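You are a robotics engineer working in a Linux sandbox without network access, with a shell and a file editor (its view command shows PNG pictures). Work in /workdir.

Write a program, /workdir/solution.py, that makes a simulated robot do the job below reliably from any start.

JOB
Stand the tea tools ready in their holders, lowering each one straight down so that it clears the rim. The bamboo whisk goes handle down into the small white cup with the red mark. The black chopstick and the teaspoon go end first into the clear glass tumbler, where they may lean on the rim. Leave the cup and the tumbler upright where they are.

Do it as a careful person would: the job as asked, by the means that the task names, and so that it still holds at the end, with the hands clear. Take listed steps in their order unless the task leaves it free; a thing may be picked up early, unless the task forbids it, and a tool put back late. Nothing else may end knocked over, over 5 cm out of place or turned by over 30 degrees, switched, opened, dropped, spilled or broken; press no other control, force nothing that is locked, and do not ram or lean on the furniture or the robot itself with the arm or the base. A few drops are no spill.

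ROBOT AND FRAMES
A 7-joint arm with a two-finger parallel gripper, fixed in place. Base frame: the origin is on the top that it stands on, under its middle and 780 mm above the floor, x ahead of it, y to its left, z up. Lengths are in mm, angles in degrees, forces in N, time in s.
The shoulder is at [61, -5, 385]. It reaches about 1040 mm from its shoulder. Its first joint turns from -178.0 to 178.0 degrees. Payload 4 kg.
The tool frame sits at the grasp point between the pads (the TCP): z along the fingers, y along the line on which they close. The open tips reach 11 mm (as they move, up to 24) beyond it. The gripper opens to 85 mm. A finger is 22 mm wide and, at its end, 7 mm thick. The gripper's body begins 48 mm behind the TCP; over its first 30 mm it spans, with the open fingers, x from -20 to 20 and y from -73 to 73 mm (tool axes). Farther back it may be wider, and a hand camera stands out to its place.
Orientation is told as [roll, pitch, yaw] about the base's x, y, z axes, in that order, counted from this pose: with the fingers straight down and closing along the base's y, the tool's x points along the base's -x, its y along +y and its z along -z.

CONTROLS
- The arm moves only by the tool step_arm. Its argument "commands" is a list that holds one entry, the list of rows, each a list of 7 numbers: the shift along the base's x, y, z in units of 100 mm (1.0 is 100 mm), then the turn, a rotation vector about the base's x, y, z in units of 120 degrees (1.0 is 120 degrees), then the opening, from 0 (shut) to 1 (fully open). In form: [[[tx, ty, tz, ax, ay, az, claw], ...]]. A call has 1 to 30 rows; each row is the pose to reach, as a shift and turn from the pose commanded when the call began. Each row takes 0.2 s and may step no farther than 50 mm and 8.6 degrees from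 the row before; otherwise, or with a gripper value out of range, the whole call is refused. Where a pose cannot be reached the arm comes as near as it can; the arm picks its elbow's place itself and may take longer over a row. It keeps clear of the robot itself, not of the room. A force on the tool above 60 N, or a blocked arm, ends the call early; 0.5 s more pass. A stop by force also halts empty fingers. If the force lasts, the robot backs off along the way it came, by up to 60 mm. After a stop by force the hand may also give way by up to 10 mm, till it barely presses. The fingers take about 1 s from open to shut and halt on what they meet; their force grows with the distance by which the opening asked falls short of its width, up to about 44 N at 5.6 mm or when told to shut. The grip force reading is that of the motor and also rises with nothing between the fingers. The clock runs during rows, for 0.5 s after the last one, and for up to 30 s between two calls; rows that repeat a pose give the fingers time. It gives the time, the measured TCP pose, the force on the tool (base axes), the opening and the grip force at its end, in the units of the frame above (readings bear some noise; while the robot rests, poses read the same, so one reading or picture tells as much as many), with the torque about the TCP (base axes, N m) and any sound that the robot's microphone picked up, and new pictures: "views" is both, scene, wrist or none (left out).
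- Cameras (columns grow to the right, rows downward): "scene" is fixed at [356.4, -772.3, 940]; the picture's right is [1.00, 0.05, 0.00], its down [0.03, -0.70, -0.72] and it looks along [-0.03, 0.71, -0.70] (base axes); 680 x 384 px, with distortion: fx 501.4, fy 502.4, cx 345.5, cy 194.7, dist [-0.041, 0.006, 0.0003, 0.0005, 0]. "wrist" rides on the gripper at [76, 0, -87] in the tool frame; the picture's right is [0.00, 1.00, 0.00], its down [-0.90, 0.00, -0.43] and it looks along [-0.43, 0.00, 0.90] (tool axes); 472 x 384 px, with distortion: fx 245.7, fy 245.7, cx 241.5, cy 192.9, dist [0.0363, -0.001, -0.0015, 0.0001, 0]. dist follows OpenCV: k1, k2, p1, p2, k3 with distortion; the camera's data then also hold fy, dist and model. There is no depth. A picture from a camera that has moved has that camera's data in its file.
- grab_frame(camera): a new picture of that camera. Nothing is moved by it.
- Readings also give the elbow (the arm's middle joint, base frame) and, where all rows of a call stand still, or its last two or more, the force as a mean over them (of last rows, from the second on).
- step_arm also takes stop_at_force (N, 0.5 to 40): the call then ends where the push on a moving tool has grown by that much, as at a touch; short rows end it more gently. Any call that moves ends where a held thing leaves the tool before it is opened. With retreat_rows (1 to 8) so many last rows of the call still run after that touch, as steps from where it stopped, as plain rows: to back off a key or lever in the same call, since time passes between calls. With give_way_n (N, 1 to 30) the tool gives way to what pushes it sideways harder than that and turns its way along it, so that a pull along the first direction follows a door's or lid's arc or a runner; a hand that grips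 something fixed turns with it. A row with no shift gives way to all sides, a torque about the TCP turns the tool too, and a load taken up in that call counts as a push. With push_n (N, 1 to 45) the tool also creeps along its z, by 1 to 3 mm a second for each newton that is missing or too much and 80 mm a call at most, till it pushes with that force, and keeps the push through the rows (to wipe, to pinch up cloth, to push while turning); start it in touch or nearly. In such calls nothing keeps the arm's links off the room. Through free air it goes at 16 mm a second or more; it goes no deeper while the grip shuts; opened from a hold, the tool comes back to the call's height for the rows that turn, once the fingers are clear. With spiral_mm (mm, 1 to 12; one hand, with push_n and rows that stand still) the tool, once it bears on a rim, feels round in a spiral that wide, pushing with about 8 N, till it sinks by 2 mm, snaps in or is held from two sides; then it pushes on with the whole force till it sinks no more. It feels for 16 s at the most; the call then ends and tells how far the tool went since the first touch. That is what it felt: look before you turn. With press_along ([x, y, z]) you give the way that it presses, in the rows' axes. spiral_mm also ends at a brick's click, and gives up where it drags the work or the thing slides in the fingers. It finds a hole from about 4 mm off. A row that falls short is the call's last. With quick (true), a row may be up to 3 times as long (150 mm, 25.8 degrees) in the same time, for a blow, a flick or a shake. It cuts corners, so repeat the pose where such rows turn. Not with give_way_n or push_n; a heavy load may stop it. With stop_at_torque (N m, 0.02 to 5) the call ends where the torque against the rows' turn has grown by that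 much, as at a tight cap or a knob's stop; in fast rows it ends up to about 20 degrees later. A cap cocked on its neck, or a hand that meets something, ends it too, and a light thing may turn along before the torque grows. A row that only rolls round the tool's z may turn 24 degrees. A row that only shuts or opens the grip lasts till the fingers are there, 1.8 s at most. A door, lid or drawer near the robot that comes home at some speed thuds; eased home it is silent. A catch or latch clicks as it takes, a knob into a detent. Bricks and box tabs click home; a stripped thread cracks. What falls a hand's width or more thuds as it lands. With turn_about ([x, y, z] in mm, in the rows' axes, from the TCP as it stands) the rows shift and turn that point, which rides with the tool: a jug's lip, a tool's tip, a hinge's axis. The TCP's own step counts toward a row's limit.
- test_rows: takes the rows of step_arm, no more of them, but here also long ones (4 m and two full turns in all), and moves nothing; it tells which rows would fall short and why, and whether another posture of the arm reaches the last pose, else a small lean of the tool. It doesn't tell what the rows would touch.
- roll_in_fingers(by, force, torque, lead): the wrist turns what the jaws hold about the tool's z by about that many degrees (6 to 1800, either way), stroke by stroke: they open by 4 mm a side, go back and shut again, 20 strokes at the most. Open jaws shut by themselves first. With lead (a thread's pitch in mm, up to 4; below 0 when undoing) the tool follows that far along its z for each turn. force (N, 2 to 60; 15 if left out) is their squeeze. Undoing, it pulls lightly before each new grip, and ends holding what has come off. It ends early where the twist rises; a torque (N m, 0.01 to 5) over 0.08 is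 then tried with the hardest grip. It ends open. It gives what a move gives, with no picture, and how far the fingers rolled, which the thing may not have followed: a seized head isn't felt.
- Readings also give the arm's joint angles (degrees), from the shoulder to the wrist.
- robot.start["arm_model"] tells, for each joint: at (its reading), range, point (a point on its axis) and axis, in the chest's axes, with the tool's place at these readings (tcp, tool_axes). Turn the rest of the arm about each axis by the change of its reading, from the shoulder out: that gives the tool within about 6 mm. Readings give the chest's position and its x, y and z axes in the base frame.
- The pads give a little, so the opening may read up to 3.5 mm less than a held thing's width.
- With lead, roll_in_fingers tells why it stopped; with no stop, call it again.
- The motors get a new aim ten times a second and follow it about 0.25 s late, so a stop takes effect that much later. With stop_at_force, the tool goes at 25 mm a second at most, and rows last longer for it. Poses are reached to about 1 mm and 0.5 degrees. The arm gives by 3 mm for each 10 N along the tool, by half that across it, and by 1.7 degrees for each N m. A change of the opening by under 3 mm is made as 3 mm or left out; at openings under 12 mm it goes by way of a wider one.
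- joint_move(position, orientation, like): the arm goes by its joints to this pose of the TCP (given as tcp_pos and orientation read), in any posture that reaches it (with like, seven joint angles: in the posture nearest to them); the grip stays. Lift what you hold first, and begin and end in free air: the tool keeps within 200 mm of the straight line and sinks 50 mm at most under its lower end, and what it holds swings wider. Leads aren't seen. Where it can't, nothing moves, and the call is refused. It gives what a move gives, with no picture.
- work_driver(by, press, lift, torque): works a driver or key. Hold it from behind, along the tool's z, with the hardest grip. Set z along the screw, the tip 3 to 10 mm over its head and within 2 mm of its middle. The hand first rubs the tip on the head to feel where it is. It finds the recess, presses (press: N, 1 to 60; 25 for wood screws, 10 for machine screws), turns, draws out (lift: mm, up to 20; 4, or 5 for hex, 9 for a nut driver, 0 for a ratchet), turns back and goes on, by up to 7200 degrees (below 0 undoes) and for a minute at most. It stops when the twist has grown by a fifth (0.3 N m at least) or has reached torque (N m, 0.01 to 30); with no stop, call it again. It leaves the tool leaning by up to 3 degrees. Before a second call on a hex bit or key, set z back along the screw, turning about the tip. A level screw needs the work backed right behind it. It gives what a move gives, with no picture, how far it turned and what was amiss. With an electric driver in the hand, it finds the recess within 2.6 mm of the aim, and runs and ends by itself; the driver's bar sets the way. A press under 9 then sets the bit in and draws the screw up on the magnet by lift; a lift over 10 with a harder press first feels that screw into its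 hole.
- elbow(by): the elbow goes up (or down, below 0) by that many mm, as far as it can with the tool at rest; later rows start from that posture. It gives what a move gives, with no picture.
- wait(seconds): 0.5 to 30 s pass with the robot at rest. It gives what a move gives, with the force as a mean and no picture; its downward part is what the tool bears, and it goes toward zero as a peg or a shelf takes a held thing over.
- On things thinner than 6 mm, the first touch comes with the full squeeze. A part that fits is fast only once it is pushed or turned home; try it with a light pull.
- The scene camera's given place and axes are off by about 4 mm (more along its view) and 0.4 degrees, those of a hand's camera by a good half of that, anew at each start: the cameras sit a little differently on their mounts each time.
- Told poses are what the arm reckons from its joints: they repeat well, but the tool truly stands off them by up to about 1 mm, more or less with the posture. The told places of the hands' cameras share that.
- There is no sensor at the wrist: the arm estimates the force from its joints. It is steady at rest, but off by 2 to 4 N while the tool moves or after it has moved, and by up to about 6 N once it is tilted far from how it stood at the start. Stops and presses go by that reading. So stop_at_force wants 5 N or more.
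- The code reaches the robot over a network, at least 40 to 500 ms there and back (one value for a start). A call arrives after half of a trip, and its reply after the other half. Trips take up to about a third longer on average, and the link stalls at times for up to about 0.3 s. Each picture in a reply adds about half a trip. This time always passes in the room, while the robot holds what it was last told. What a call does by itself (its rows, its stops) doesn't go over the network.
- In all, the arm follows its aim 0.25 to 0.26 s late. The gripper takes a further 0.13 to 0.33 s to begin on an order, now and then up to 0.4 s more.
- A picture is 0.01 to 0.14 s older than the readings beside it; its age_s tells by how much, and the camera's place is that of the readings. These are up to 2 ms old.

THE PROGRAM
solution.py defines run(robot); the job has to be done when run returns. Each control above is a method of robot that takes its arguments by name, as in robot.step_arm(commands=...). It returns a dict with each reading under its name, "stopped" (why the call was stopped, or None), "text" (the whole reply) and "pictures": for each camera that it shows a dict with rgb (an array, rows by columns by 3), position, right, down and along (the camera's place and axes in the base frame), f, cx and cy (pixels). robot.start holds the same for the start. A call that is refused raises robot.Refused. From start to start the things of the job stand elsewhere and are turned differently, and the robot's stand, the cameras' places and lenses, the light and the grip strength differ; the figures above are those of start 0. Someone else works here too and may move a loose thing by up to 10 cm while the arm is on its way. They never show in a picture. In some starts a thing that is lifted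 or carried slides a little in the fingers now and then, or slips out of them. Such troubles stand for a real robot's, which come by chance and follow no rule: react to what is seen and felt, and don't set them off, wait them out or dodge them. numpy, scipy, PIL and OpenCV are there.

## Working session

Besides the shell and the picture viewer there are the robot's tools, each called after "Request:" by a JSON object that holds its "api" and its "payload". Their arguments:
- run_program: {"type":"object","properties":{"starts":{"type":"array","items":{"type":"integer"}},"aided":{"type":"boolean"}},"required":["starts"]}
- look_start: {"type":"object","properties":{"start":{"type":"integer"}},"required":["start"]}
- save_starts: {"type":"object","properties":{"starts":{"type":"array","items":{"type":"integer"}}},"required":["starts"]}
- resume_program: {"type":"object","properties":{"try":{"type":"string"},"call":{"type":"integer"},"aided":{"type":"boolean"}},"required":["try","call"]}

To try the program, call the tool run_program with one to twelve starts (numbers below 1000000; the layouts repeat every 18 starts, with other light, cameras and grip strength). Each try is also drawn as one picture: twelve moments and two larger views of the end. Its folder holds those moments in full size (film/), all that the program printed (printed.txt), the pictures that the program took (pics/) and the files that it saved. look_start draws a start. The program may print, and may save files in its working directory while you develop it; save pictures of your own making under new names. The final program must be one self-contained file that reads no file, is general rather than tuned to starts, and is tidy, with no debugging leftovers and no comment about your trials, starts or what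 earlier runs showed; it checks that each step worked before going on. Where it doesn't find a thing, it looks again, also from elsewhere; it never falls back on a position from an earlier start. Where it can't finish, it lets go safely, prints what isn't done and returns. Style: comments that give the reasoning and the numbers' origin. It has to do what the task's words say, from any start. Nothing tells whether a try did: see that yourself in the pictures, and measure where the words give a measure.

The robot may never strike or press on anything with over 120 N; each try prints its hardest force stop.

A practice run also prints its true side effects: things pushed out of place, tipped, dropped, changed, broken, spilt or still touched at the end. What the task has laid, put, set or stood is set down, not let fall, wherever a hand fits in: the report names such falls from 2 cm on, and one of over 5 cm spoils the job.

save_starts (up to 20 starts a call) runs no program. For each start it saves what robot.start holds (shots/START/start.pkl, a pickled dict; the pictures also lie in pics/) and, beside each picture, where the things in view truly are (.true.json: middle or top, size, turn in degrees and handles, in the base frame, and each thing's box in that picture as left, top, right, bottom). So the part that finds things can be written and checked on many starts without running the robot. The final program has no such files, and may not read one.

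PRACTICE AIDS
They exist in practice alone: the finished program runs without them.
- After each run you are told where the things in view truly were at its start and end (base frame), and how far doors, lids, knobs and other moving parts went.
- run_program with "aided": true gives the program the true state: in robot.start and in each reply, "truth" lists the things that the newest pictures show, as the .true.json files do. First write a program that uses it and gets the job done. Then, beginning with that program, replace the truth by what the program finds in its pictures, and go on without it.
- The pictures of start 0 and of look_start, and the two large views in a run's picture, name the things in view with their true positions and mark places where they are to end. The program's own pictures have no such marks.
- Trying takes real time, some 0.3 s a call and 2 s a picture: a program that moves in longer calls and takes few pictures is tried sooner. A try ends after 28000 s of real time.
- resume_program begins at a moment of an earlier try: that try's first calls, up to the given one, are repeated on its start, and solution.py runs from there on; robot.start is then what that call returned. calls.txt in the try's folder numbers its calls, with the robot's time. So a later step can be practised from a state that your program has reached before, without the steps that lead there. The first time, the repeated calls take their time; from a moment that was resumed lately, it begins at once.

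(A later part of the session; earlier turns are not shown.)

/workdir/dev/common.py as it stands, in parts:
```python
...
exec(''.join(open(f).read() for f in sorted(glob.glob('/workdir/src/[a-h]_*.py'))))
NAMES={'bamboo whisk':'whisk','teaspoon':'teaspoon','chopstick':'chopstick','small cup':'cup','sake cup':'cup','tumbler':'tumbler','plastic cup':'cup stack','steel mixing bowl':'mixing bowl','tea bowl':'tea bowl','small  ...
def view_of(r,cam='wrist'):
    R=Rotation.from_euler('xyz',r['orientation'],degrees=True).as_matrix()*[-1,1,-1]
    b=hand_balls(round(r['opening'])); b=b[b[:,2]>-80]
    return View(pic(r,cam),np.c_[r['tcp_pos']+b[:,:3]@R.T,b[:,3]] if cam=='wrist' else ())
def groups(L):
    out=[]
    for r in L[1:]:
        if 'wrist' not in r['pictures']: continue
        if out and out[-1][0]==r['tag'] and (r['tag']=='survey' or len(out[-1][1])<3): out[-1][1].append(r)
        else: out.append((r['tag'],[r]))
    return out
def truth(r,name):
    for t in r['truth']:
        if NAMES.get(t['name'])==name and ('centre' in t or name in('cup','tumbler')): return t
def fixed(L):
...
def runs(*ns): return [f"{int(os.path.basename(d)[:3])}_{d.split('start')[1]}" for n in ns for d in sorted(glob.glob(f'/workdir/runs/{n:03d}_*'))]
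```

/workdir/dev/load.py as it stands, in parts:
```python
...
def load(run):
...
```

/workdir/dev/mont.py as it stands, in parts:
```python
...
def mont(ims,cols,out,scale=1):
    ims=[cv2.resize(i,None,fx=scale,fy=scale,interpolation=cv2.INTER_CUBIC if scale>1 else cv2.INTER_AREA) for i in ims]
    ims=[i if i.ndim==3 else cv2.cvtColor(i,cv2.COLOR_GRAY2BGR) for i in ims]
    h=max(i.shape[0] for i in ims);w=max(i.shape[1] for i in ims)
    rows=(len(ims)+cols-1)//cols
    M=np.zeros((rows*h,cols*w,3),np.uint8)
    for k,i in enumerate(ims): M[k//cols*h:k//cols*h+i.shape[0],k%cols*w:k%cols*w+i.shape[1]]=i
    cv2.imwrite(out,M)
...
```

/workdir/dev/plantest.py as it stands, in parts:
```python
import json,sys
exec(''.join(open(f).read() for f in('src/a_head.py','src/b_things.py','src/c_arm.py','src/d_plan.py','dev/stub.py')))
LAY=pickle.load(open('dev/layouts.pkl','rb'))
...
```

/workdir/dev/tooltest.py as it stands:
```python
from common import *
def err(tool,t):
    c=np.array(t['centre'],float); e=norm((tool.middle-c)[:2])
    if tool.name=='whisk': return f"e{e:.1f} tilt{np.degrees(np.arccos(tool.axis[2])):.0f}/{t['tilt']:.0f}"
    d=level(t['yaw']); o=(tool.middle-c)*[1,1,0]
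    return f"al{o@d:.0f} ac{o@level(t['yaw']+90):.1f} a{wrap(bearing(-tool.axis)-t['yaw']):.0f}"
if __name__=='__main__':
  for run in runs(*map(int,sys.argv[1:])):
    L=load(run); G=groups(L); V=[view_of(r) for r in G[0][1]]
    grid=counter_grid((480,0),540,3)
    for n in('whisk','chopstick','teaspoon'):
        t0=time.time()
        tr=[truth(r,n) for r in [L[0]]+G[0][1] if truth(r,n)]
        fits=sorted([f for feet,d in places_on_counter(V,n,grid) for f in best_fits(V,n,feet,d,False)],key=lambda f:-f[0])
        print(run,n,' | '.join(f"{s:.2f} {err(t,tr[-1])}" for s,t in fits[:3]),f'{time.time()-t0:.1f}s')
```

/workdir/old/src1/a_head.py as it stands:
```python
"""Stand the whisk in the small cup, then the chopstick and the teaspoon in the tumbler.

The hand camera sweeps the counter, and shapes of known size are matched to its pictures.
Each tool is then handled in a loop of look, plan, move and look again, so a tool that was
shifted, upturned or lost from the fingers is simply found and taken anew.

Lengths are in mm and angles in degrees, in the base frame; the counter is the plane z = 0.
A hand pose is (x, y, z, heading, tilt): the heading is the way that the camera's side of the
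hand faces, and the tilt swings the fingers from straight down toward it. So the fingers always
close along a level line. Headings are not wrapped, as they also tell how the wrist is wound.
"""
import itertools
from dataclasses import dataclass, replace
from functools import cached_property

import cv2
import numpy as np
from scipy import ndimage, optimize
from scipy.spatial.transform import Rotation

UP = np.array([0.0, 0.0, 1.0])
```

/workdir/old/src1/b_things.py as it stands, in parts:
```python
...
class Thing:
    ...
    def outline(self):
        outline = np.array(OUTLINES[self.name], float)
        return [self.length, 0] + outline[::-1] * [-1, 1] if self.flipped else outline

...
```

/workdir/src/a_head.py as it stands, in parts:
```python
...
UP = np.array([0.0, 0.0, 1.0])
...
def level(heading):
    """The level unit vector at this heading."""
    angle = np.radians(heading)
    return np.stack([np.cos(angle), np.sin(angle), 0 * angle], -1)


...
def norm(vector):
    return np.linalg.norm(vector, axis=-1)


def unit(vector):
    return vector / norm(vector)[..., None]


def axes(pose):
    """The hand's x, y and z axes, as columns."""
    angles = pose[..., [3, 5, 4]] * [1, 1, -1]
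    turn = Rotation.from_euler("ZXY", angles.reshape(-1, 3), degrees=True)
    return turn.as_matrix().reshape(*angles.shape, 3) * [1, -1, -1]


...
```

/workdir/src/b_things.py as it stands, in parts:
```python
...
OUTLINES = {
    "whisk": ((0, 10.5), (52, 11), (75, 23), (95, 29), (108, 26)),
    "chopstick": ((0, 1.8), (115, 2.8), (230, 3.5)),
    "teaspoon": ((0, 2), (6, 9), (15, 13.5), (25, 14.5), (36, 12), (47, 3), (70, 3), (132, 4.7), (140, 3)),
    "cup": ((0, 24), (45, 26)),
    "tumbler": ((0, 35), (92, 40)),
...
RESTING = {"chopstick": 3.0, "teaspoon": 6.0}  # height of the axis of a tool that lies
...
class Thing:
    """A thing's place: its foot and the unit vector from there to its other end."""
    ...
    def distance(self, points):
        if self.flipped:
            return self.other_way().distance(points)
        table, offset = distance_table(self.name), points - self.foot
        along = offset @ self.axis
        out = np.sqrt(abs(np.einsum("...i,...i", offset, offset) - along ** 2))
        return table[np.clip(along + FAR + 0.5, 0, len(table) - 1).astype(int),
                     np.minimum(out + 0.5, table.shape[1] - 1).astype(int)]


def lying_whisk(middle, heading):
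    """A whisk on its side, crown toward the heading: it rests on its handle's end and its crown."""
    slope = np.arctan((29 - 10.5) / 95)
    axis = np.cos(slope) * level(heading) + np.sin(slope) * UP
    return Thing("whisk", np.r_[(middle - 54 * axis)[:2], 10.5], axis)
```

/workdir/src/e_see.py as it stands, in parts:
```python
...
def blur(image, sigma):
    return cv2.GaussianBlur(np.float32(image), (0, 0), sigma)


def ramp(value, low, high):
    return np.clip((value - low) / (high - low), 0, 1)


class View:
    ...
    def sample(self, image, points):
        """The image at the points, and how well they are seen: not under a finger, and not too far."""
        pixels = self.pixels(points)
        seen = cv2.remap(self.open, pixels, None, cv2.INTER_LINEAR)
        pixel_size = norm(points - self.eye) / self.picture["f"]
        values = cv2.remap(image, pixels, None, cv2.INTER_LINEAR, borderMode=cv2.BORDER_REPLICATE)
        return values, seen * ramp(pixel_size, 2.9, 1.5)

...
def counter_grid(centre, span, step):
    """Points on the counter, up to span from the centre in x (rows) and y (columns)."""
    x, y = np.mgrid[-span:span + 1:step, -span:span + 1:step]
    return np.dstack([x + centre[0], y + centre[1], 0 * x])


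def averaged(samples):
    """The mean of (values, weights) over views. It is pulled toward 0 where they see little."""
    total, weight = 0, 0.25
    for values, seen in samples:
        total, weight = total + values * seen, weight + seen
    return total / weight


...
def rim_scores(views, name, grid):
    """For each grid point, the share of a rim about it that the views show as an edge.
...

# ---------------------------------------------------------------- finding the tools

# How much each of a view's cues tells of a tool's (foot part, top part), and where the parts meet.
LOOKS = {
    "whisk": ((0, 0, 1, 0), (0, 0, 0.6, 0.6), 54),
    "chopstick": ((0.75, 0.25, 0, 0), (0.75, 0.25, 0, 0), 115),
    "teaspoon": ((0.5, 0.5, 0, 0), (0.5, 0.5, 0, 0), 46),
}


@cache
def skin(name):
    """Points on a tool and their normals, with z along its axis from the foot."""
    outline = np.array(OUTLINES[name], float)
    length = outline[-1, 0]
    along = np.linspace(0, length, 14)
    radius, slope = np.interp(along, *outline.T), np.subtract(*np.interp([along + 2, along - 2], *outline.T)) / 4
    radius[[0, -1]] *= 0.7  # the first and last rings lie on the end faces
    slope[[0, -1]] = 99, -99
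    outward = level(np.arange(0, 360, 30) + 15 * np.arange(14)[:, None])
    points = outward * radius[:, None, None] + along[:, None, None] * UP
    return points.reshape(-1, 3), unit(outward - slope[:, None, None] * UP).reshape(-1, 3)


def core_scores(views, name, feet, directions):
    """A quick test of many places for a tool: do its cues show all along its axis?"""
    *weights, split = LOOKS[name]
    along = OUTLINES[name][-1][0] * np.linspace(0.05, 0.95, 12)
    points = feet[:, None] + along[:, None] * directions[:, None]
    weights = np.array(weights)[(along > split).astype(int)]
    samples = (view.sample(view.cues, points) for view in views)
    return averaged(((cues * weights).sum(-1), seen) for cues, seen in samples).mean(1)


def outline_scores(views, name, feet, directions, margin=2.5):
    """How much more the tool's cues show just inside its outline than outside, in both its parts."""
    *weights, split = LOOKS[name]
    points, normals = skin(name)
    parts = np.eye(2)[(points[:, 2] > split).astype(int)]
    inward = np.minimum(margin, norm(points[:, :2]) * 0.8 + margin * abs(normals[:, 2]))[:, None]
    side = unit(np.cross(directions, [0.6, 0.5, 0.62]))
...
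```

```bash
cd /workdir/dev && export OMP_NUM_THREADS=1 OPENBLAS_NUM_THREADS=1 && cat > t5.py <<'E'
import pickle,numpy as np
D=pickle.load(open('wf.pkl','rb'))
CN='bamboo h1 h2 d14 d42 d80 grey red d14s'.split(); PN='h c b f i'.split()
def ev(expr,show=False):
    def f(X):
        env={f'{p}_{c}':X[:,j,k] for j,p in enumerate(PN) for k,c in enumerate(CN)}
        env['mm']=lambda *a:(np.mean(a,0)+np.min(a,0))/2; env['gm']=lambda *a:np.prod(np.maximum(a,0.01),0)**(1/len(a)); env['mn']=lambda *a:np.min(a,0)
        return eval(expr,env)
    R=np.array([(f(d[3]).max(),f(d[5]).max(),np.linalg.norm(d[4][f(d[3]).argmax()])) for d in D])
    print(f"true min {R[:,0].min():.2f} q10 {np.quantile(R[:,0],.1):.2f} med {np.median(R[:,0]):.2f} | false max {R[:,1].max():.2f} q90 {np.quantile(R[:,1],.9):.2f} | ratio min {np.sort(R[:,0]/R[:,1])[:3].round(2)} err {R[:,2].mean():.1f} max {R[:,2].max():.1f}",expr)
    if show:
        for i in np.argsort(R[:,0]/R[:,1])[:8]: print(D[i][:3],R[i].round(2))
for e in ['c_h1','mm(h_bamboo,.6*c_bamboo+.6*c_h1)','.7*c_h1+.3*c_bamboo+.2*h_bamboo','mm(.8*c_h1+.4*c_bamboo,b_d42-f_d42)','mm(.8*c_h1+.4*c_bamboo,b_d14-f_d14)','mm(.8*c_h1+.4*c_bamboo,b_d42)',
  'gm(.8*c_h1+.4*c_bamboo,b_d42-f_d42)','gm(c_h1,c_bamboo+h_bamboo,b_d42-f_d42)','gm(c_h1,c_bamboo+h_bamboo,b_d42)','mm(c_h1,c_bamboo+h_bamboo,b_d42-f_d42)','gm(c_h1,.1+c_bamboo+h_bamboo,b_d42-f_d42)','gm(c_h1,.1+c_bamboo+h_bamboo,b_d14-f_d14)','gm(c_h1,.1+c_bamboo+h_bamboo,b_d14)','gm(c_h1+c_d42,.1+c_bamboo+h_bamboo,b_d42-f_d42)',
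  'gm(.7*c_h1+.3*c_bamboo+.3*h_bamboo,b_d42-f_d42)','gm(.7*c_h1+.3*c_bamboo+.3*h_bamboo,b_d42)','(.7*c_h1+.4*c_bamboo+.4*h_bamboo)*b_d42*1.5','gm(.7*c_h1+.3*c_red,.1+c_bamboo+h_bamboo,b_d42-f_d42)']: ev(e)
ev('gm(c_h1,.1+c_bamboo+h_bamboo,b_d42-f_d42)',True)
ev('(.7*c_h1+.4*c_bamboo+.4*h_bamboo)*b_d42*1.5',True)
E
python3 t5.py
```

```text
true min 0.15 q10 0.29 med 0.44 | false max 0.39 q90 0.35 | ratio min [0.95 1.01 1.09] err 3.2 max 6.7 c_h1
true min 0.07 q10 0.17 med 0.27 | false max 0.26 q90 0.22 | ratio min [0.53 0.75 0.76] err 2.8 max 8.5 mm(h_bamboo,.6*c_bamboo+.6*c_h1)
true min 0.18 q10 0.26 med 0.38 | false max 0.37 q90 0.29 | ratio min [0.83 1.13 1.17] err 2.8 max 6.7 .7*c_h1+.3*c_bamboo+.2*h_bamboo
true min 0.24 q10 0.27 med 0.40 | false max 0.33 q90 0.22 | ratio min [1.12 1.19 1.29] err 2.7 max 6.4 mm(.8*c_h1+.4*c_bamboo,b_d42-f_d42)
true min 0.18 q10 0.27 med 0.36 | false max 0.32 q90 0.21 | ratio min [1.08 1.17 1.29] err 2.4 max 5.4 mm(.8*c_h1+.4*c_bamboo,b_d14-f_d14)
true min 0.29 q10 0.35 med 0.44 | false max 0.40 q90 0.30 | ratio min [1.06 1.21 1.25] err 2.6 max 6.7 mm(.8*c_h1+.4*c_bamboo,b_d42)
true min 0.28 q10 0.30 med 0.42 | false max 0.34 q90 0.25 | ratio min [1.13 1.2  1.31] err 2.5 max 6.4 gm(.8*c_h1+.4*c_bamboo,b_d42-f_d42)
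true min 0.21 q10 0.30 med 0.39 | false max 0.35 q90 0.24 | ratio min [1.16 1.25 1.25] err 2.5 max 6.2 gm(c_h1,c_bamboo+h_bamboo,b_d42-f_d42)
true min 0.25 q10 0.33 med 0.45 | false max 0.42 q90 0.35 | ratio min [1.03 1.09 1.19] err 2.6 max 6.2 gm(c_h1,c_bamboo+h_bamboo,b_d42)
true min 0.18 q10 0.25 med 0.38 | false max 0.33 q90 0.21 | ratio min [1.2  1.26 1.31] err 2.5 max 6.0 mm(c_h1,c_bamboo+h_bamboo,b_d42-f_d42)
true min 0.26 q10 0.32 med 0.43 | false max 0.37 q90 0.27 | ratio min [1.21 1.21 1.31] err 2.5 max 6.2 gm(c_h1,.1+c_bamboo+h_bamboo,b_d42-f_d42)
true min 0.23 q10 0.29 med 0.41 | false max 0.36 q90 0.26 | ratio min [1.05 1.17 1.18] err 2.4 max 5.4 gm(c_h1,.1+c_bamboo+h_bamboo,b_d14-f_d14)
true min 0.26 q10 0.33 med 0.44 | false max 0.44 q90 0.34 | ratio min [1.   1.02 1.03] err 2.5 max 5.4 gm(c_h1,.1+c_bamboo+h_bamboo,b_d14)
true min 0.24 q10 0.35 med 0.47 | false max 0.47 q90 0.34 | ratio min [0.95 1.13 1.16] err 2.6 max 5.4 gm(c_h1+c_d42,.1+c_bamboo+h_bamboo,b_d42-f_d42)
true min 0.26 q10 0.31 med 0.42 | false max 0.35 q90 0.26 | ratio min [1.21 1.3  1.39] err 2.4 max 6.0 gm(.7*c_h1+.3*c_bamboo+.3*h_bamboo,b_d42-f_d42)
true min 0.33 q10 0.38 med 0.49 | false max 0.44 q90 0.39 | ratio min [1.17 1.21 1.23] err 2.5 max 6.4 gm(.7*c_h1+.3*c_bamboo+.3*h_bamboo,b_d42)
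true min 0.18 q10 0.25 med 0.40 | false max 0.33 q90 0.26 | ratio min [1.35 1.37 1.41] err 2.5 max 6.4 (.7*c_h1+.4*c_bamboo+.4*h_bamboo)*b_d42*1.5
true min 0.19 q10 0.37 med 0.44 | false max 0.38 q90 0.31 | ratio min [1.03 1.16 1.19] err 2.5 max 5.4 gm(.7*c_h1+.3*c_red,.1+c_bamboo+h_bamboo,b_d42-f_d42)
true min 0.26 q10 0.32 med 0.43 | false max 0.37 q90 0.27 | ratio min [1.21 1.21 1.31] err 2.5 max 6.2 gm(c_h1,.1+c_bamboo+h_bamboo,b_d42-f_d42)
('7_33', 'survey', np.float64(1.0)) [0.32 0.26 3.35]
('9_39', 'hover whisk', np.float64(1.0)) [0.41 0.34 4.5 ]
('7_31', 'survey', np.float64(1.0)) [0.31 0.24 6.18]
('9_49', 'survey', np.float64(1.0)) [0.31 0.24 5.41]
('7_32', 'look whisk', np.float64(1.0)) [0.41 0.29 0.  ]
('9_37', 'hover whisk', np.float64(1.0)) [0.55 0.37 1.5 ]
('7_26', 'look whisk', np.float64(1.0)) [0.45 0.31 0.  ]
('7_33', 'look whisk', np.float64(1.0)) [0.32 0.22 2.12]
true min 0.18 q10 0.25 med 0.40 | false max 0.33 q90 0.26 | ratio min [1.35 1.37 1.41] err 2.5 max 6.4 (.7*c_h1+.4*c_bamboo+.4*h_bamboo)*b_d42*1.5
('7_33', 'survey', np.float64(1.0)) [0.22 0.16 3.  ]
('9_39', 'hover whisk', np.float64(1.0)) [0.4  0.29 4.5 ]
('7_32', 'look whisk', np.float64(1.0)) [0.36 0.25 1.5 ]
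('7_26', 'look whisk', np.float64(1.0)) [0.39 0.26 0.  ]
('7_26', 'survey', np.float64(1.0)) [0.24 0.16 2.12]
('9_46', 'hover whisk', np.float64(1.0)) [0.47 0.29 1.5 ]
('9_37', 'hover whisk', np.float64(1.0)) [0.58 0.32 0.  ]
('7_33', 'look whisk', np.float64(1.0)) [0.25 0.14 2.12]
```

```bash
cd /workdir && export OMP_NUM_THREADS=1 OPENBLAS_NUM_THREADS=1 && python3 - <<'E'
s=open('src/e_see.py').read()
i=s.index('# ---------------------------------------------------------------- finding the tools')
s=s[:i]+'''# ---------------------------------------------------------------- finding the tools

# How much each of a view's cues tells of a tool.
LOOKS = {"whisk": (0.3, 0, 0.3, 0.4), "chopstick": (0.75, 0.25, 0, 0), "teaspoon": (0.5, 0.5, 0, 0)}


def signs(views, name, points):
    """How much the views show of the tool's cues at the points."""
    return averaged(view.sample(view.cues @ np.float32(LOOKS[name]), points) for view in views)


def stick_scores(views, name, feet, directions, margin):
    """How well a stick stands out from what is on both sides of it, and ends where it should."""
    model = Thing(name, 0 * UP, UP)
    along = np.arange(-26, model.length + 30, 4)
    radius, within = model.radius(along), (along > 0) & (along < model.length)
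    centres = feet[:, None] + along[:, None] * directions[:, None]
    samples = []
    for view in views:
        side, image = unit(np.cross(directions[:, None], centres - view.eye)), view.cues @ np.float32(LOOKS[name])
        (left, right, far_left, far_right), seen = zip(*(
            view.sample(image, centres + side * sign * out[:, None])
            for out in (np.maximum(radius - margin, 0), radius + margin) for sign in (1, -1)))
        samples.append((np.minimum(left - far_left, right - far_right), np.min(seen, 0)))
    weight = np.clip(radius, 0, 6) * np.minimum(sum(seen for _, seen in samples) + 0.15, 1)
    return (averaged(samples) * weight) @ np.where(within, 1, -1) / (weight @ within)


@cache
def whisk_skin():
    """Points on the whisk and their normals, with z along its axis from the foot."""
    model = Thing("whisk", 0 * UP, UP)
    along = np.linspace(0, model.length, 14)
    radius, slope = model.radius(along), (model.radius(along + 2) - model.radius(along - 2)) / 4
    radius[[0, -1]] *= 0.7  # the first and last rings lie on the end faces
    slope[[0, -1]] = 99, -99
    outward = level(np.arange(0, 360, 30) + 15 * np.arange(14)[:, None])
    points = outward * radius[:, None, None] + along[:, None, None] * UP
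    return points.reshape(-1, 3), unit(outward - slope[:, None, None] * UP).reshape(-1, 3)


def whisk_scores(views, feet, directions, margin):
    """How well the outline of a bamboo handle and a hatched crown shows, with a black band between."""
    points, normals = whisk_skin()
    parts = np.eye(2)[(points[:, 2] > 54).astype(int)]
    looks = parts @ [(0, 0, 0.4, 0), (0, 0, 0.4, 0.7)]
    side, around = unit(np.cross(directions, [0.6, 0.5, 0.62])), level(np.arange(0, 360, 20))
    frames = np.stack([side, np.cross(directions, side), directions], 1)
    inner, outer, band = (feet[:, None] + probes @ frames for probes in (
        points - margin * normals, points + margin * normals, 13 * around + 55 * UP))
    outlines, bands = [], []
    for view in views:
        (inside, seen), (outside, seen_too) = view.sample(view.cues, inner), view.sample(view.cues, outer)
        # The outline is where the skin is seen edge on. An end face is so all over, and counts less.
        edge_on = np.exp(-(dot(unit(inner - view.eye), normals @ frames) / 0.25) ** 2) * (1 - 0.75 * normals[:, 2] ** 2)
        shown = edge_on * seen * seen_too + 1e-6
        outlines.append(((dot(inside - outside, looks) * shown) @ parts / (shown @ parts),
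                         shown @ parts / (edge_on @ parts + 0.1)))
        cues, seen = view.sample(view.cues, band)
        facing = ramp(dot(unit(view.eye - band), around @ frames), -0.6, 0)
        bands.append((dot(cues[..., 0], facing) / facing.sum(1), seen.min(1)))
    return 1.5 * averaged(outlines).sum(1) * averaged(bands)


def fit_scores(views, name, feet, directions, margin=2.5):
    """From 0 to 1 for each place of a tool; the views are probed this far on both sides of its outline."""
    if name == "whisk":
        return whisk_scores(views, feet, directions, margin)
    return stick_scores(views, name, feet, directions, margin)


def refined(views, tool, free):
    """(score, tool) at the best fit nearby. Unless it is free, it only slides and turns on the level."""
    random = np.random.default_rng(0)
    for size in 4 * 0.75 ** np.arange(9):
        shifts, slides, turns = random.normal(0, size, (3, 40, 3)) * (np.arange(40) > 0)[:, None]
        shifts += slides[:, :1] * tool.axis * tool.length / 60  # a long thing is least sure along itself
        if not free:
            shifts, turns = shifts * (1 - UP), turns * UP
        directions = Rotation.from_rotvec(turns * 2 / tool.length).apply(tool.axis)
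        feet = tool.middle + shifts - directions * tool.length / 2
        scores = fit_scores(views, tool.name, feet, directions)
        tool = Thing(tool.name, feet[scores.argmax()], directions[scores.argmax()])
    return scores.max(), tool


def resting_ways(name):
    """The ways for a tool to rest on the counter with its middle over the origin, in groups."""
    if name == "whisk":
        return [[Thing(name, 0 * UP, UP)], [Thing(name, 108 * UP, -UP)],
                [lying_whisk(0 * UP, heading) for heading in range(0, 360, 15)]]
    half = OUTLINES[name][-1][0] / 2
    return [[Thing(name, RESTING[name] * UP - half * level(heading), level(heading))
             for heading in np.arange(0, 360, 250 / half)]]


def places_on_counter(views, name, grid):
    """Groups of (feet, directions) to try: each way to rest, about the points that show the tool's cues."""
    for group in resting_ways(name):
        shown = signs(views, name, grid + group[0].middle)
        # A crest either way keeps a line's whole length, but only the middle of a blot.
        shown *= (shown == ndimage.maximum_filter(shown, (1, 5))) | (shown == ndimage.maximum_filter(shown, (5, 1)))
        spots = grid.reshape(-1, 3)[np.argsort(-shown, axis=None)[:500]]
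        feet, directions = np.array([(tool.foot, tool.axis) for tool in group]).swapaxes(0, 1)
        yield (spots[:, None] + feet).reshape(-1, 3), np.tile(directions, (len(spots), 1))


def best_fits(views, name, feet, directions, free):
    """(score, tool) for the best few of these places that lie apart, each fitted closely."""
    cores = feet[:, None] + OUTLINES[name][-1][0] * np.linspace(0.05, 0.95, 12)[:, None] * directions[:, None]
    batches = np.array_split(cores, len(cores) // 20000 + 1)  # OpenCV's limit on rows
    keep = np.argsort(-np.concatenate([signs(views, name, batch).mean(1) for batch in batches]))[:500]
    feet, directions = feet[keep], directions[keep]
    scores = fit_scores(views, name, feet, directions, margin=4)
    for _ in range(3):
        best = scores.argmax()
        yield refined(views, Thing(name, feet[best], directions[best]), free)
        scores[(norm(feet - feet[best]) < 25) & (directions @ directions[best] > 0.9)] = -np.inf


'''
open('src/e_see.py','w').write(s)
s=open('src/a_head.py').read()
s=s.replace('''def unit(vector):''','''def dot(a, b):
    return np.einsum("...i,...i", a, b)


def unit(vector):''')
open('src/a_head.py','w').write(s)
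s=open('src/b_things.py').read()
s=s.replace('np.einsum("...i,...i", offset, offset)','dot(offset, offset)')
open('src/b_things.py','w').write(s)
E
cd dev; python3 tooltest.py 7 9
```

```text
7_20 whisk 0.36 e1.3 tilt0/0 | 0.20 e231.7 tilt79/0 | 0.19 e216.1 tilt180/0 1.4s
7_20 chopstick 0.44 al-4 ac1.8 a0 | 0.44 al-4 ac1.6 a0 | 0.37 al-3 ac1.9 a-179 0.9s
7_20 teaspoon 0.29 al-1 ac-1.7 a-0 | 0.18 al88 ac-17.1 a57 | 0.16 al66 ac-50.7 a-122 0.6s
7_21 whisk 0.31 e5.4 tilt0/0 | 0.21 e291.5 tilt79/0 | 0.17 e287.7 tilt79/0 1.3s
7_21 chopstick 0.49 al3 ac-1.9 a-0 | 0.49 al3 ac-2.1 a-0 | 0.42 al3 ac-2.0 a180 0.8s
7_21 teaspoon 0.27 al1 ac4.6 a-0 | 0.24 al133 ac14.4 a106 | 0.18 al146 ac-27.9 a-69 0.6s
7_22 whisk 0.20 e249.2 tilt180/0 | 0.19 e262.0 tilt0/0 | 0.15 e167.5 tilt79/0 1.3s
7_22 chopstick 0.57 al-5 ac-2.6 a0 | 0.57 al-5 ac-2.7 a1 | 0.51 al-4 ac-2.3 a-180 0.8s
7_22 teaspoon 0.30 al-1 ac2.7 a-0 | 0.24 al186 ac-175.4 a-99 | 0.24 al192 ac-142.9 a-104 0.6s
7_26 whisk 0.24 e2.7 tilt0/0 | 0.20 e248.8 tilt79/0 | 0.18 e228.8 tilt180/0 1.4s
7_26 chopstick 0.50 al-6 ac-1.5 a0 | 0.49 al-6 ac-1.5 a-0 | 0.43 al-3 ac-1.5 a-180 0.9s
7_26 teaspoon 0.34 al1 ac0.5 a-1 | 0.21 al141 ac-169.8 a175 | 0.19 al109 ac-165.3 a-10 0.6s
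7_31 whisk 0.22 e142.4 tilt79/0 | 0.22 e5.8 tilt0/0 | 0.15 e740.4 tilt79/0 1.3s
7_31 chopstick 0.53 al-2 ac-2.8 a0 | 0.53 al-3 ac-2.8 a0 | 0.45 al0 ac-2.9 a-180 0.8s
7_31 teaspoon 0.31 al0 ac4.0 a0 | 0.23 al123 ac193.0 a159 | 0.18 al131 ac188.7 a-23 0.6s
7_32 whisk 0.37 e5.0 tilt0/0 | 0.24 e214.6 tilt79/0 | 0.19 e240.2 tilt79/0 1.3s
7_32 chopstick 0.55 al2 ac0.4 a-0 | 0.55 al3 ac0.4 a-0 | 0.46 al3 ac0.2 a180 0.8s
7_32 teaspoon 0.24 al-66 ac-86.6 a-70 | 0.20 al-54 ac-114.6 a108 | 0.19 al-77 ac-55.6 a108 0.6s
7_33 whisk 0.17 e405.3 tilt0/0 | 0.16 e297.7 tilt79/0 | 0.13 e277.3 tilt0/0 1.3s
7_33 chopstick 0.30 al1 ac3.0 a1 | 0.30 al-1 ac3.0 a0 | 0.24 al-1 ac2.7 a-180 0.8s
7_33 teaspoon 0.21 al1 ac1.3 a0 | 0.21 al2 ac1.4 a0 | 0.13 al564 ac-70.0 a-85 0.6s
7_35 whisk 0.30 e3.9 tilt0/0 | 0.14 e99.7 tilt0/0 | 0.13 e282.5 tilt79/0 1.3s
7_35 chopstick 0.48 al-1 ac4.4 a0 | 0.48 al0 ac4.3 a0 | 0.41 al1 ac4.3 a-180 0.8s
7_35 teaspoon 0.30 al1 ac4.7 a-0 | 0.19 al59 ac-134.9 a-2 | 0.15 al29 ac-133.8 a177 0.6s
9_37 whisk 0.38 e3.7 tilt0/0 | 0.20 e137.1 tilt180/0 | 0.14 e244.1 tilt79/0 1.4s
9_37 chopstick 0.21 al-5 ac-1.0 a1 | 0.21 al-6 ac-1.1 a1 | 0.16 al-54 ac-2.2 a-180 0.8s
9_37 teaspoon 0.20 al-3 ac4.6 a-1 | 0.10 al-45 ac5.8 a178 | 0.09 al26 ac-0.6 a-9 0.6s
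9_39 whisk 0.38 e3.5 tilt0/0 | 0.21 e298.7 tilt79/0 | 0.19 e288.7 tilt79/0 1.3s
9_39 chopstick 0.52 al0 ac5.4 a0 | 0.46 al1 ac5.3 a-180 | 0.46 al-1 ac5.2 a-180 0.8s
9_39 teaspoon 0.23 al-5 ac0.6 a-2 | 0.21 al118 ac33.8 a112 | 0.21 al127 ac6.1 a111 0.6s
9_41 whisk 0.41 e0.9 tiltnan/0 | 0.18 e388.9 tiltnan/0 | 0.16 e0.4 tiltnan/0 1.3s
9_41 chopstick 0.29 al-3 ac0.9 a1 | 0.29 al-3 ac1.0 a1 | 0.23 al-22 ac0.5 a-179 0.8s
9_41 teaspoon 0.22 al-1 ac0.9 a-1 | 0.10 al33 ac-3.0 a-7 | 0.08 al-11 ac0.8 a174 0.6s
9_43 whisk 0.37 e1.0 tilt0/0 | 0.17 e238.8 tilt180/0 | 0.17 e256.0 tilt79/0 1.3s
9_43 chopstick 0.49 al-2 ac2.4 a0 | 0.49 al-2 ac2.5 a1 | 0.41 al-1 ac2.3 a-179 0.8s
9_43 teaspoon 0.32 al1 ac1.4 a0 | 0.20 al57 ac-137.3 a-2 | 0.17 al-39 ac1.4 a180 0.6s
9_46 whisk 0.35 e1.4 tilt0/0 | 0.16 e230.5 tilt180/0 | 0.15 e215.6 tilt180/0 1.3s
9_46 chopstick 0.55 al-3 ac1.1 a-0 | 0.48 al-2 ac1.1 a-180 | 0.48 al-3 ac1.1 a-180 0.8s
9_46 teaspoon 0.21 al-88 ac136.0 a-176 | 0.17 al-44 ac139.1 a2 | 0.17 al-115 ac133.1 a-178 0.6s
9_49 whisk 0.25 e4.5 tilt0/0 | 0.16 e757.8 tilt79/0 | 0.16 e171.5 tilt0/0 1.3s
9_49 chopstick 0.56 al0 ac-2.7 a0 | 0.56 al1 ac-2.8 a0 | 0.48 al1 ac-2.9 a-180 0.8s
9_49 teaspoon 0.29 al-4 ac2.8 a0 | 0.24 al117 ac194.8 a158 | 0.19 al149 ac181.6 a-24 0.6s/workdir/dev/tooltest.py:4: RuntimeWarning: invalid value encountered in arccos
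  if tool.name=='whisk': return f"e{e:.1f} tilt{np.degrees(np.arccos(tool.axis[2])):.0f}/{t['tilt']:.0f}"
```

```bash
cd /workdir/dev && export OMP_NUM_THREADS=1 OPENBLAS_NUM_THREADS=1 && cat > t6.py <<'E'
from crops import *
def mount_error(views, grid, dbg=None):
    step = grid[1, 0, 0] - grid[0, 0, 0]
    flats = []
    for view in views:
        light, seen = view.sample(np.log(view.rgb[..., 1] + 10), grid)
        bare = blur((abs(view.sample(view.hue, grid)[0]) < 0.15) & (seen > 0.15), 10 / step) > 0.8
        flats.append((view, np.uint8(128 + 127 * np.tanh(8 * (blur(light, 0.8) - blur(light, 8 / step)))), bare))
    effects, misses = [], []
    for (one, flat, bare), (other, other_flat, other_bare) in itertools.combinations(flats, 2):
        marks = cv2.goodFeaturesToTrack(flat, 60, 0.01, 16 / step, mask=np.uint8(bare & other_bare), blockSize=7)
        if marks is not None:
            found, good, e = cv2.calcOpticalFlowPyrLK(flat, other_flat, marks, None, winSize=(17, 17), maxLevel=1)
            columns, rows = marks[good > 0].astype(int).T
            def effect(view):
                sight = (grid[rows, columns] - view.eye)[:, None]
                moves = np.concatenate([view.axes.T + 0 * sight, np.cross(np.radians(view.axes.T), sight)], 1)
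                return (moves - sight * moves[..., 2:] / sight[..., 2:])[..., :2]
            effects.extend(effect(one) - effect(other))
            misses.extend((found - marks)[good > 0][:, ::-1] * step)
    effects, misses = np.array(effects), np.array(misses)
    error, spread = np.zeros(6), np.repeat([2.5, 0.25], 3)
    for scale in np.geomspace(8, 0.8, 15):
        trust = 1 / (1 + (norm(error @ effects - misses) / scale) ** 2) ** 2
        error = np.linalg.solve(np.einsum("n,nik,njk", trust, effects, effects) + np.diag(PRIOR / spread ** 2),
                                np.einsum("n,nik,nk", trust, effects, misses))
    if dbg is not None: dbg.update(n=len(misses),inl=(norm(error @ effects - misses)<1).sum(),inl0=(norm(misses)<1).sum(),flats=flats)
    return error
PRIOR=10
def fix(v,e):
    v.eye=v.eye+v.axes@e[:3]; v.axes=v.axes@Rotation.from_rotvec(e[3:],degrees=True).as_matrix()
def rep(V,F):
    s=''
    for n in('cup','tumbler','cup stack'):
        g=counter_grid(F[n][0],80,1); S=rim_scores(V,n,g); S[norm(g-F[n][0])>15]=0; i=np.unravel_index(S.argmax(),S.shape); s+=f' {S[i]:.2f}/{norm(g[i]-F[n][0]):.1f}'
    return s
for run in runs(7,9):
    L=load(run); G=groups(L); F=fixed(L)
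    V=[view_of(r) for tag,rs in G for r in rs if tag.split()[0] in('survey','look')][:16]
    a=rep(V,F); d={}; t=time.time(); e=mount_error(V,counter_grid((480,0),540,2),d); t=time.time()-t
    for v in V: fix(v,e)
    print(run,e.round(2),d['n'],d['inl0'],d['inl'],f'{t:.1f}s',a,'->',rep(V,F))
E
python3 t6.py
```

```text
7_20 [-1.59  0.11 -3.17 -0.04  0.03 -0.19] 5731 185 732 1.1s  0.72/1.4 0.83/3.2 0.61/1.4 ->  0.69/5.4 0.89/3.0 0.71/2.8
7_21 [-3.14  0.92  2.89  0.07  0.05 -0.22] 5935 92 795 1.1s  0.73/3.2 0.71/3.6 0.61/4.2 ->  0.74/1.0 0.90/1.0 0.66/2.0
7_22 [ 2.72  0.48 -0.31  0.17 -0.15  0.15] 3818 162 541 1.0s  0.79/3.0 0.87/2.2 0.65/2.2 ->  0.81/2.8 0.95/2.0 0.68/2.2
7_26 [-0.06  1.35  0.67 -0.05  0.03  0.11] 5558 211 777 1.1s  0.91/1.4 0.79/1.0 0.71/2.0 ->  0.90/2.0 0.86/0.0 0.68/2.2
7_31 [ 1.01  1.71 -1.5   0.    0.09  0.14] 5820 342 957 1.1s  0.56/4.1 0.70/2.0 0.59/3.0 ->  0.58/6.3 0.88/3.0 0.70/5.0
7_32 [ 3.14  0.16 -1.41  0.07  0.    0.15] 6213 174 879 1.1s  0.54/5.4 0.70/1.4 0.62/3.6 ->  0.64/1.4 0.88/1.0 0.69/2.0
7_33 [ 0.01 -0.15 -3.74  0.03 -0.04 -0.11] 6680 128 533 1.2s  0.70/2.2 0.75/1.0 0.63/2.2 ->  0.72/1.4 0.85/1.4 0.67/2.0
7_35 [-0.19  1.36  1.72 -0.    0.34  0.19] 5033 100 498 1.1s  0.58/6.1 0.76/3.6 0.61/1.0 ->  0.62/1.4 0.89/3.2 0.62/1.4
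9_37 [-0.73  1.64 -2.87 -0.13  0.01 -0.11] 5165 150 859 1.1s  0.85/2.0 0.75/3.2 0.50/1.4 ->  0.98/4.1 0.86/2.2 0.70/2.2
9_39 [-0.39  2.37 -1.55 -0.2   0.04 -0.01] 3909 81 592 1.1s  0.82/4.1 0.53/5.7 0.52/3.6 ->  0.94/3.2 0.87/2.0 0.60/1.0
9_41 [ 0.04  1.6  -1.57 -0.07 -0.11 -0.05] 3689 183 634 1.1s  0.85/1.4 0.78/2.2 0.58/1.0 ->  0.89/1.4 0.85/2.2 0.71/2.2
9_43 [ 0.23  0.97 -2.5  -0.22  0.16  0.16] 3956 177 713 1.2s  0.78/3.2 0.66/2.2 0.54/2.0 ->  0.81/3.2 0.91/1.0 0.64/2.2
9_46 [-0.31 -0.48 -1.42 -0.03  0.06 -0.01] 4665 377 605 1.1s  0.83/1.4 0.91/3.2 0.60/1.0 ->  0.84/1.0 0.93/2.2 0.65/1.0
9_49 [ 0.8  -1.71  1.56  0.06 -0.05  0.06] 3577 88 366 1.1s  0.78/2.2 0.84/4.1 0.62/4.0 ->  0.82/2.2 0.86/2.8 0.65/3.2
```

```bash
cd /workdir/dev && export OMP_NUM_THREADS=1 OPENBLAS_NUM_THREADS=1 && sed -i 's/^for run in runs(7,9):/for run in runs(7,9) if __name__=="__main__" else []:/' t6.py && cat > t7.py <<'E'
from t6 import *
rows=[]
for run in ['7_20','7_31','9_37','9_43']:
    L=load(run); G=groups(L); F=fixed(L)
    V=[view_of(r) for tag,rs in G for r in rs if tag.split()[0] in('survey','look')][:16]
    e=mount_error(V,counter_grid((480,0),540,2))
    for v in V: fix(v,e)
    print(run,[truth(r,'cup') for r in L if 'truth' in r and truth(r,'cup')][0])
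    c=F['cup'][0]; g=counter_grid(c,45,.5)+45*UP
    ss=sorted([v.sample(v.rgb,g) for v in V],key=lambda s:-s[1].mean())
    ims=[np.uint8(sum(a*w[...,None] for a,w in ss)/sum(w[...,None] for a,w in ss))]+[np.uint8(a) for a,w in ss[:6]]
    ims=[im[:,:,::-1].copy() for im in ims]
    for im in ims:
        for a in range(0,360,20): cv2.circle(im,np.int32(np.round(90+52*level(a)[:2])).tolist(),1,(0,255,0),-1)
    rows.append(np.hstack(ims))
cv2.imwrite('v.png',np.vstack(rows))
E
python3 t7.py
```

```text
7_20 {'name': 'sake cup', 'top': [833.0, 115.0, 5.0], 'size': [32.0, 32.0], 'yaw': -12.0}
7_31 {'name': 'sake cup', 'top': [746.0, 419.0, 5.0], 'size': [32.0, 32.0], 'yaw': -32.0}
9_37 {'name': 'sake cup', 'top': [450.0, 135.0, 5.0], 'size': [32.0, 32.0], 'yaw': 134.0}
9_43 {'name': 'sake cup', 'top': [649.0, 310.0, 5.0], 'size': [32.0, 32.0], 'yaw': -45.0}
```

View /workdir/dev/v.png

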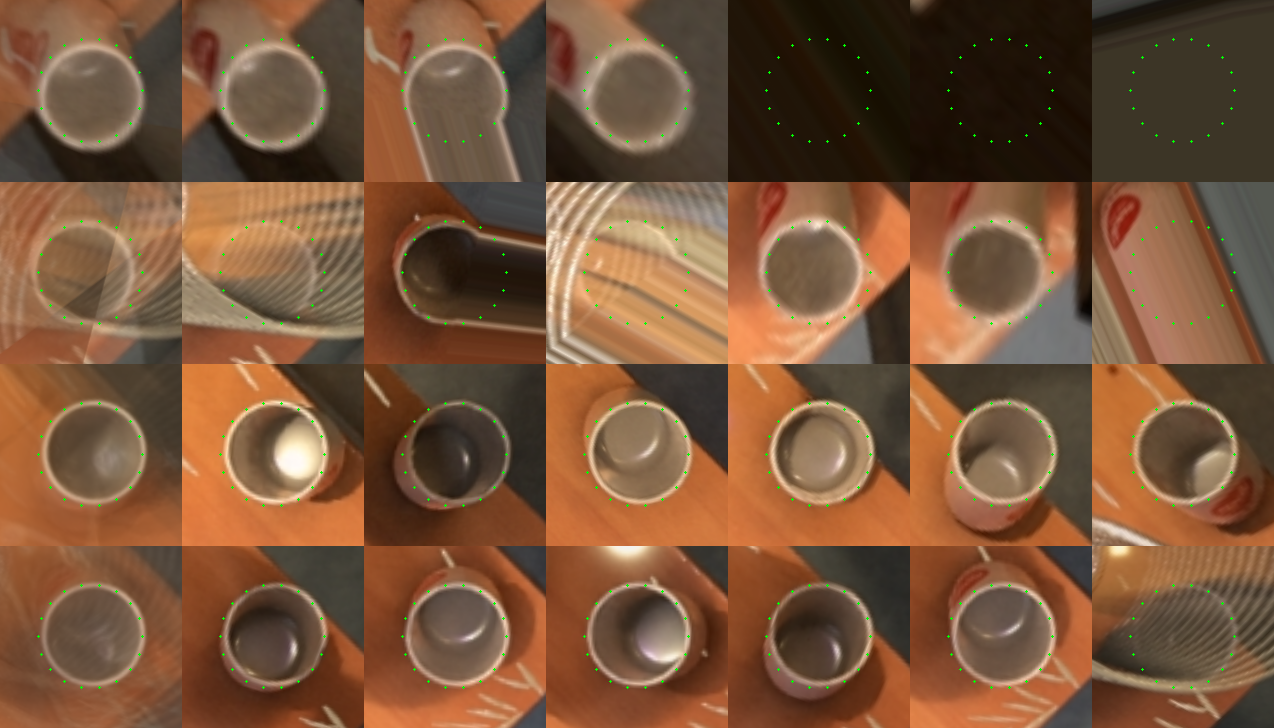

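```bash
cd /workdir/dev && export OMP_NUM_THREADS=1 OPENBLAS_NUM_THREADS=1 && cat > t7.py <<'E'
from t6 import *
import t6
R=[]; ims=[]
for run in runs(7,9):
    L=load(run); G=groups(L); F=fixed(L)
    V=[view_of(r) for tag,rs in G for r in rs if tag.split()[0] in('survey','look')][:16]
    def rep():
      out=[]
      for n in('cup','tumbler','cup stack'):
        g=counter_grid(F[n][0],80,1); S0=rim_scores(V,n,g)
        for b in(.1,2,3.5):
            S=blur(S0,b); S[norm(g-F[n][0])>15]=0; i=np.unravel_index(S.argmax(),S.shape); out.append(norm(g[i]-F[n][0]))
      return out
    a=rep()
    e=mount_error(V,counter_grid((480,0),540,2))
    for v in V: fix(v,e)
    R.append(a+rep())
    g=counter_grid((400,0),700,5); V=V[:7]
    w=averaged((np.float32(h<.15),s) for h,s in (v.sample(v.hue,g) for v in V))
    rgb=averaged((h,s[...,None]) for h,s in (v.sample(v.rgb,g) for v in V))
    ims.append(np.hstack([np.uint8(rgb)[:,:,::-1],g2(w)])[::-1])
R=np.array(R); print(R.mean(0).reshape(2,3,3).round(1),R.max(0).reshape(2,3,3).round(1))
mont(ims[:9],3,'v.png',.8)
E
python3 t7.py
```

```text
[[[2.9 2.8 3.1]
  [2.8 2.5 2.5]
  [2.3 2.4 2.8]]

 [[2.6 2.2 2.3]
  [1.9 1.9 1.9]
  [2.3 2.3 2.7]]] [[[6.1 5.4 5.8]
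  [5.7 5.  4.1]
  [4.2 4.2 5. ]]

 [[6.3 4.1 5.4]
  [3.2 3.  3. ]
  [5.  5.  5. ]]]
```

View /workdir/dev/v.png

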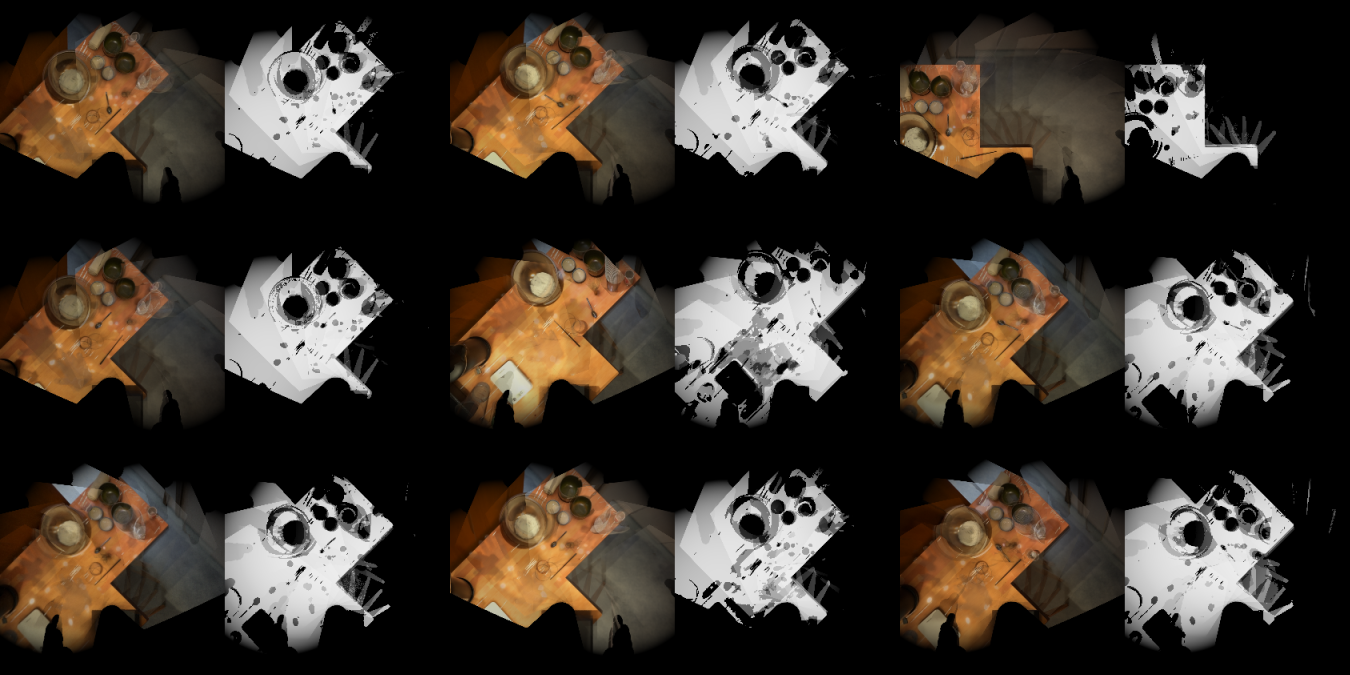

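```bash
cd /workdir/dev && cat plantest.py layouts.py | head -70; python3 - <<'E'
import pickle,numpy as np
L=pickle.load(open('layouts.pkl','rb'))
for k in sorted(L):
    s=''
    for t in (L[k].values() if isinstance(L[k],dict) else L[k]):
        if t['name'] in('bamboo whisk','teaspoon','chopstick','sake cup','small cup','tumbler','plastic cup'):
            c=np.array(t.get('centre',t.get('top')))[:2]-[61,-5]; s+=f" {t['name'][:5]} {np.hypot(*c):.0f}/{np.degrees(np.arctan2(c[1],c[0])):.0f}"
    print(k,s)
E
```

```text
import json,sys
exec(''.join(open(f).read() for f in('src/a_head.py','src/b_things.py','src/c_arm.py','src/d_plan.py','dev/stub.py')))
LAY=pickle.load(open('dev/layouts.pkl','rb'))
def scene_of(s):
    sc=Scene(); sc.take({'truth':list(LAY[s].values())})
    sc.known.setdefault('cup stack',Thing('cup stack',np.array([574.,175,0]),UP)); k=sc.known['cup stack'].foot; R=Rotation.from_euler('z',-45 if s==4 else 0,degrees=True)
    for key in [k_ for k_ in sc.known if isinstance(k_,tuple)]: del sc.known[key]
    for i,(n,x,y) in enumerate((('mixing bowl',578,-266),('dish',633,-33),('dish',698,-96),('tea bowl',685,69),('tea bowl',787,-3))):
        sc.known[n if i==0 else (n,i)]=Thing(n,k+R.apply([x-574,y-175,0]),UP)
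    sc.known.setdefault('tumbler',Thing('tumbler',np.r_[370,-93,0.],UP))
    return sc
class Fake: pass
def goto(arm,*poses):
    q,room=arm.kinematics.follow(arm.joints,way(arm.pose,*poses)[None]); arm.reading=dict(arm.reading); arm.reading['joint angles']=q[0]; arm.pose=poses[-1]; return room[0]
def home(arm,p):
    az=arm.outward(p); q=np.array([az,25,0,100,0,55,0.]); tcp,tool,_,_=arm.kinematics.forward(q[None])
    arm.reading=dict(arm.reading); arm.reading['joint angles']=q; arm.pose=np.r_[tcp[0],az,0,0]
    r=np.clip(norm((p-arm.kinematics.shoulder)[:2]),280,620)
    return goto(arm,np.r_[(arm.kinematics.shoulder+r*level(az))[:2],270,az,0,0])
def test(s,sc,order=(('whisk','cup'),('chopstick','tumbler'),('teaspoon','tumbler')),quiet=False):
    r=Fake(); r.start=pickle.load(open(f'shots/0/start.pkl','rb')); arm=Arm(r); out=[]
    for name,holder in order:
        tool=sc.known[name]; room=home(arm,tool.middle); t0=time.time()
        pl=Planner(arm,sc,tool,sc.known[holder])
        try: p=pl.plan()
        except Setback as e: print(s,name,e,len(list(pl.picks())),time.time()-t0); out.append(np.inf); del sc.known[name]; continue
        t1=time.time()-t0; g=p.grasp; st=p.route[0]; out.append(p.cost)
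        hand=g.hand(st); r1=goto(arm,*arm.crossings(hand[None])[0][0],hand)
        r2=goto(arm,*g.hand(way(*p.route,p.down,p.final))); hb=hand_balls(g.spread); fin=g.placed(p.final); up=fin.axis*np.sign(fin.axis[2])
        if not quiet or p.cost>quiet: print(f"{s:2d} {name:9s} flip {int(g.thing.flipped)} along {g.along:3.0f} pick {np.round(hand[3:]).astype(int)} gap {gaps(hb,column(hand,150),pl.things):.0f} room {r1:.0f} | cost {p.cost:.1f} h {p.down[3]:.0f} off {norm(p.down[:2]-pl.holder.foot[:2]):.0f} toolgap {gaps(g.balls,column(p.down,80),pl.others):.0f} lean {np.degrees(np.arccos(up[2])):.0f}>{bearing(up):.0f} top {p.route[:,2].max():.0f} gap {gaps(hb,g.hand(p.route[2:]),pl.things):.0f},{gaps(hb,g.hand(p.down)[None],pl.things):.0f},{gaps(hb,g.leaving(p.final),pl.things):.0f} room {r2:.0f} t {t1:.1f}")
        sc.known[name]=fin
        if name=='chopstick':
            d=level(bearing(up)); h=pl.holder; f=h.at(14)-30*d; th=Thing(name,f,unit(h.at(92)+34*d-f),g.thing.flipped); sc.known[name]=th.other_way() if th.flipped else th
    return out
if __name__=='__main__':
  for s in map(int,sys.argv[1:]): test(s,scene_of(s))
import sys,json,glob,pickle; sys.path.insert(0,'dev')
from load import *
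T={}
def take(s,things):
    d=T.setdefault(s,{})
    for t in things:
        c=t.get('centre',t.get('top'))
        n={'sake cup':'small cup'}.get(t['name'],t['name'])
        if 'glove' in n: continue
        k=(n,round(c[0]/30),round(c[1]/30)) if n not in('plastic cup','tumbler','small cup','bamboo whisk','teaspoon','chopstick') else n
        d.setdefault(k,t)
for s in range(18):
    for c in('scene','wrist'): take(s,json.load(open(f'shots/{s}/pics/000_{c}.true.json'))['things'])
for d in sorted(glob.glob('runs/00[67]_*')):
    s=int(d.split('start')[1])
    for r in pickle.load(open(d+'/log.pkl','rb')): take(s%18,r.get('truth',[]))
pickle.dump(T,open('dev/layouts.pkl','wb'))
for s in T:
    g=lambda n:(lambda t:[*map(int,t.get('centre',t.get('top'))[:2])]+([int(t['yaw'])] if n in('teaspoon','chopstick') else []))(T[s][n]) if n in T[s] else None
    st=pickle.load(open(f'shots/{s}/start.pkl','rb'))
    print(s,*[f"{n.split()[-1][:4]} {g(n)}" for n in('plastic cup','tumbler','small cup','bamboo whisk','teaspoon','chopstick')],np.round(st['chest position']),np.round(st['chest axes'][0],2))
seen=set()
for s in (2,8,14,15):
    for k,t in T[s].items():
        if isinstance(k,tuple) and k not in seen: seen.add(k); print(t['name'],t.get('centre',t.get('top')),t.get('size'))
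0  bambo 451/6 sake  456/22 teasp 483/-2 chops 314/2 plast 589/21
1  bambo 447/1 sake  413/20 teasp 402/-7 tumbl 360/-31 chops 279/-5
2  bambo 457/9 sake  781/9 teasp 398/-3 chops 279/-5 plast 544/19 tumbl 332/-21
3  bambo 439/7 sake  732/22 teasp 416/-7 chops 308/5 plast 589/21 tumbl 364/-21
4  bambo 416/-39 sake  683/-27 teasp 472/-57 chops 218/-71 tumbl 344/-55 plast 544/-31
5  bambo 428/14 sake  696/19 teasp 380/-16 tumbl 330/-27 chops 286/-11
6  bambo 418/2 sake  726/14 teasp 361/-11 chops 276/1 tumbl 332/-27
7  bambo 479/14 sake  667/28 teasp 483/-2 tumbl 352/-20 chops 314/2 plast 589/21
8  bambo 451/14 sake  690/22 teasp 451/-6 chops 264/-0 plast 544/19 tumbl 348/-28
9  bambo 445/15 sake  713/18 teasp 441/-1 tumbl 362/-18 chops 279/-5 plast 544/19
10  bambo 447/10 sake  655/22 teasp 468/-1 chops 279/-1 tumbl 346/-16 plast 544/19
11  bambo 407/15 sake  702/17 teasp 418/-5 chops 249/-3 tumbl 342/-26
12  bambo 459/5 sake  659/22 teasp 425/-14 chops 259/2 plast 544/19 tumbl 347/-5
13  bambo 650/20 sake  806/32 teasp 556/20 chops 365/6 tumbl 425/16 plast 729/26
14  bambo 446/11 sake  670/24 teasp 413/-2 chops 279/-5 plast 544/19 tumbl 361/-24
15  bambo 381/-3 sake  682/22 teasp 451/-6 chops 279/-5 plast 544/19 tumbl 317/-18
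16  bambo 454/13 sake  655/28 teasp 392/-5 tumbl 324/-27 chops 279/-5 plast 544/19
17  bambo 451/6 sake  701/30 teasp 483/-2 chops 314/2 plast 589/21 tumbl 334/-20
```

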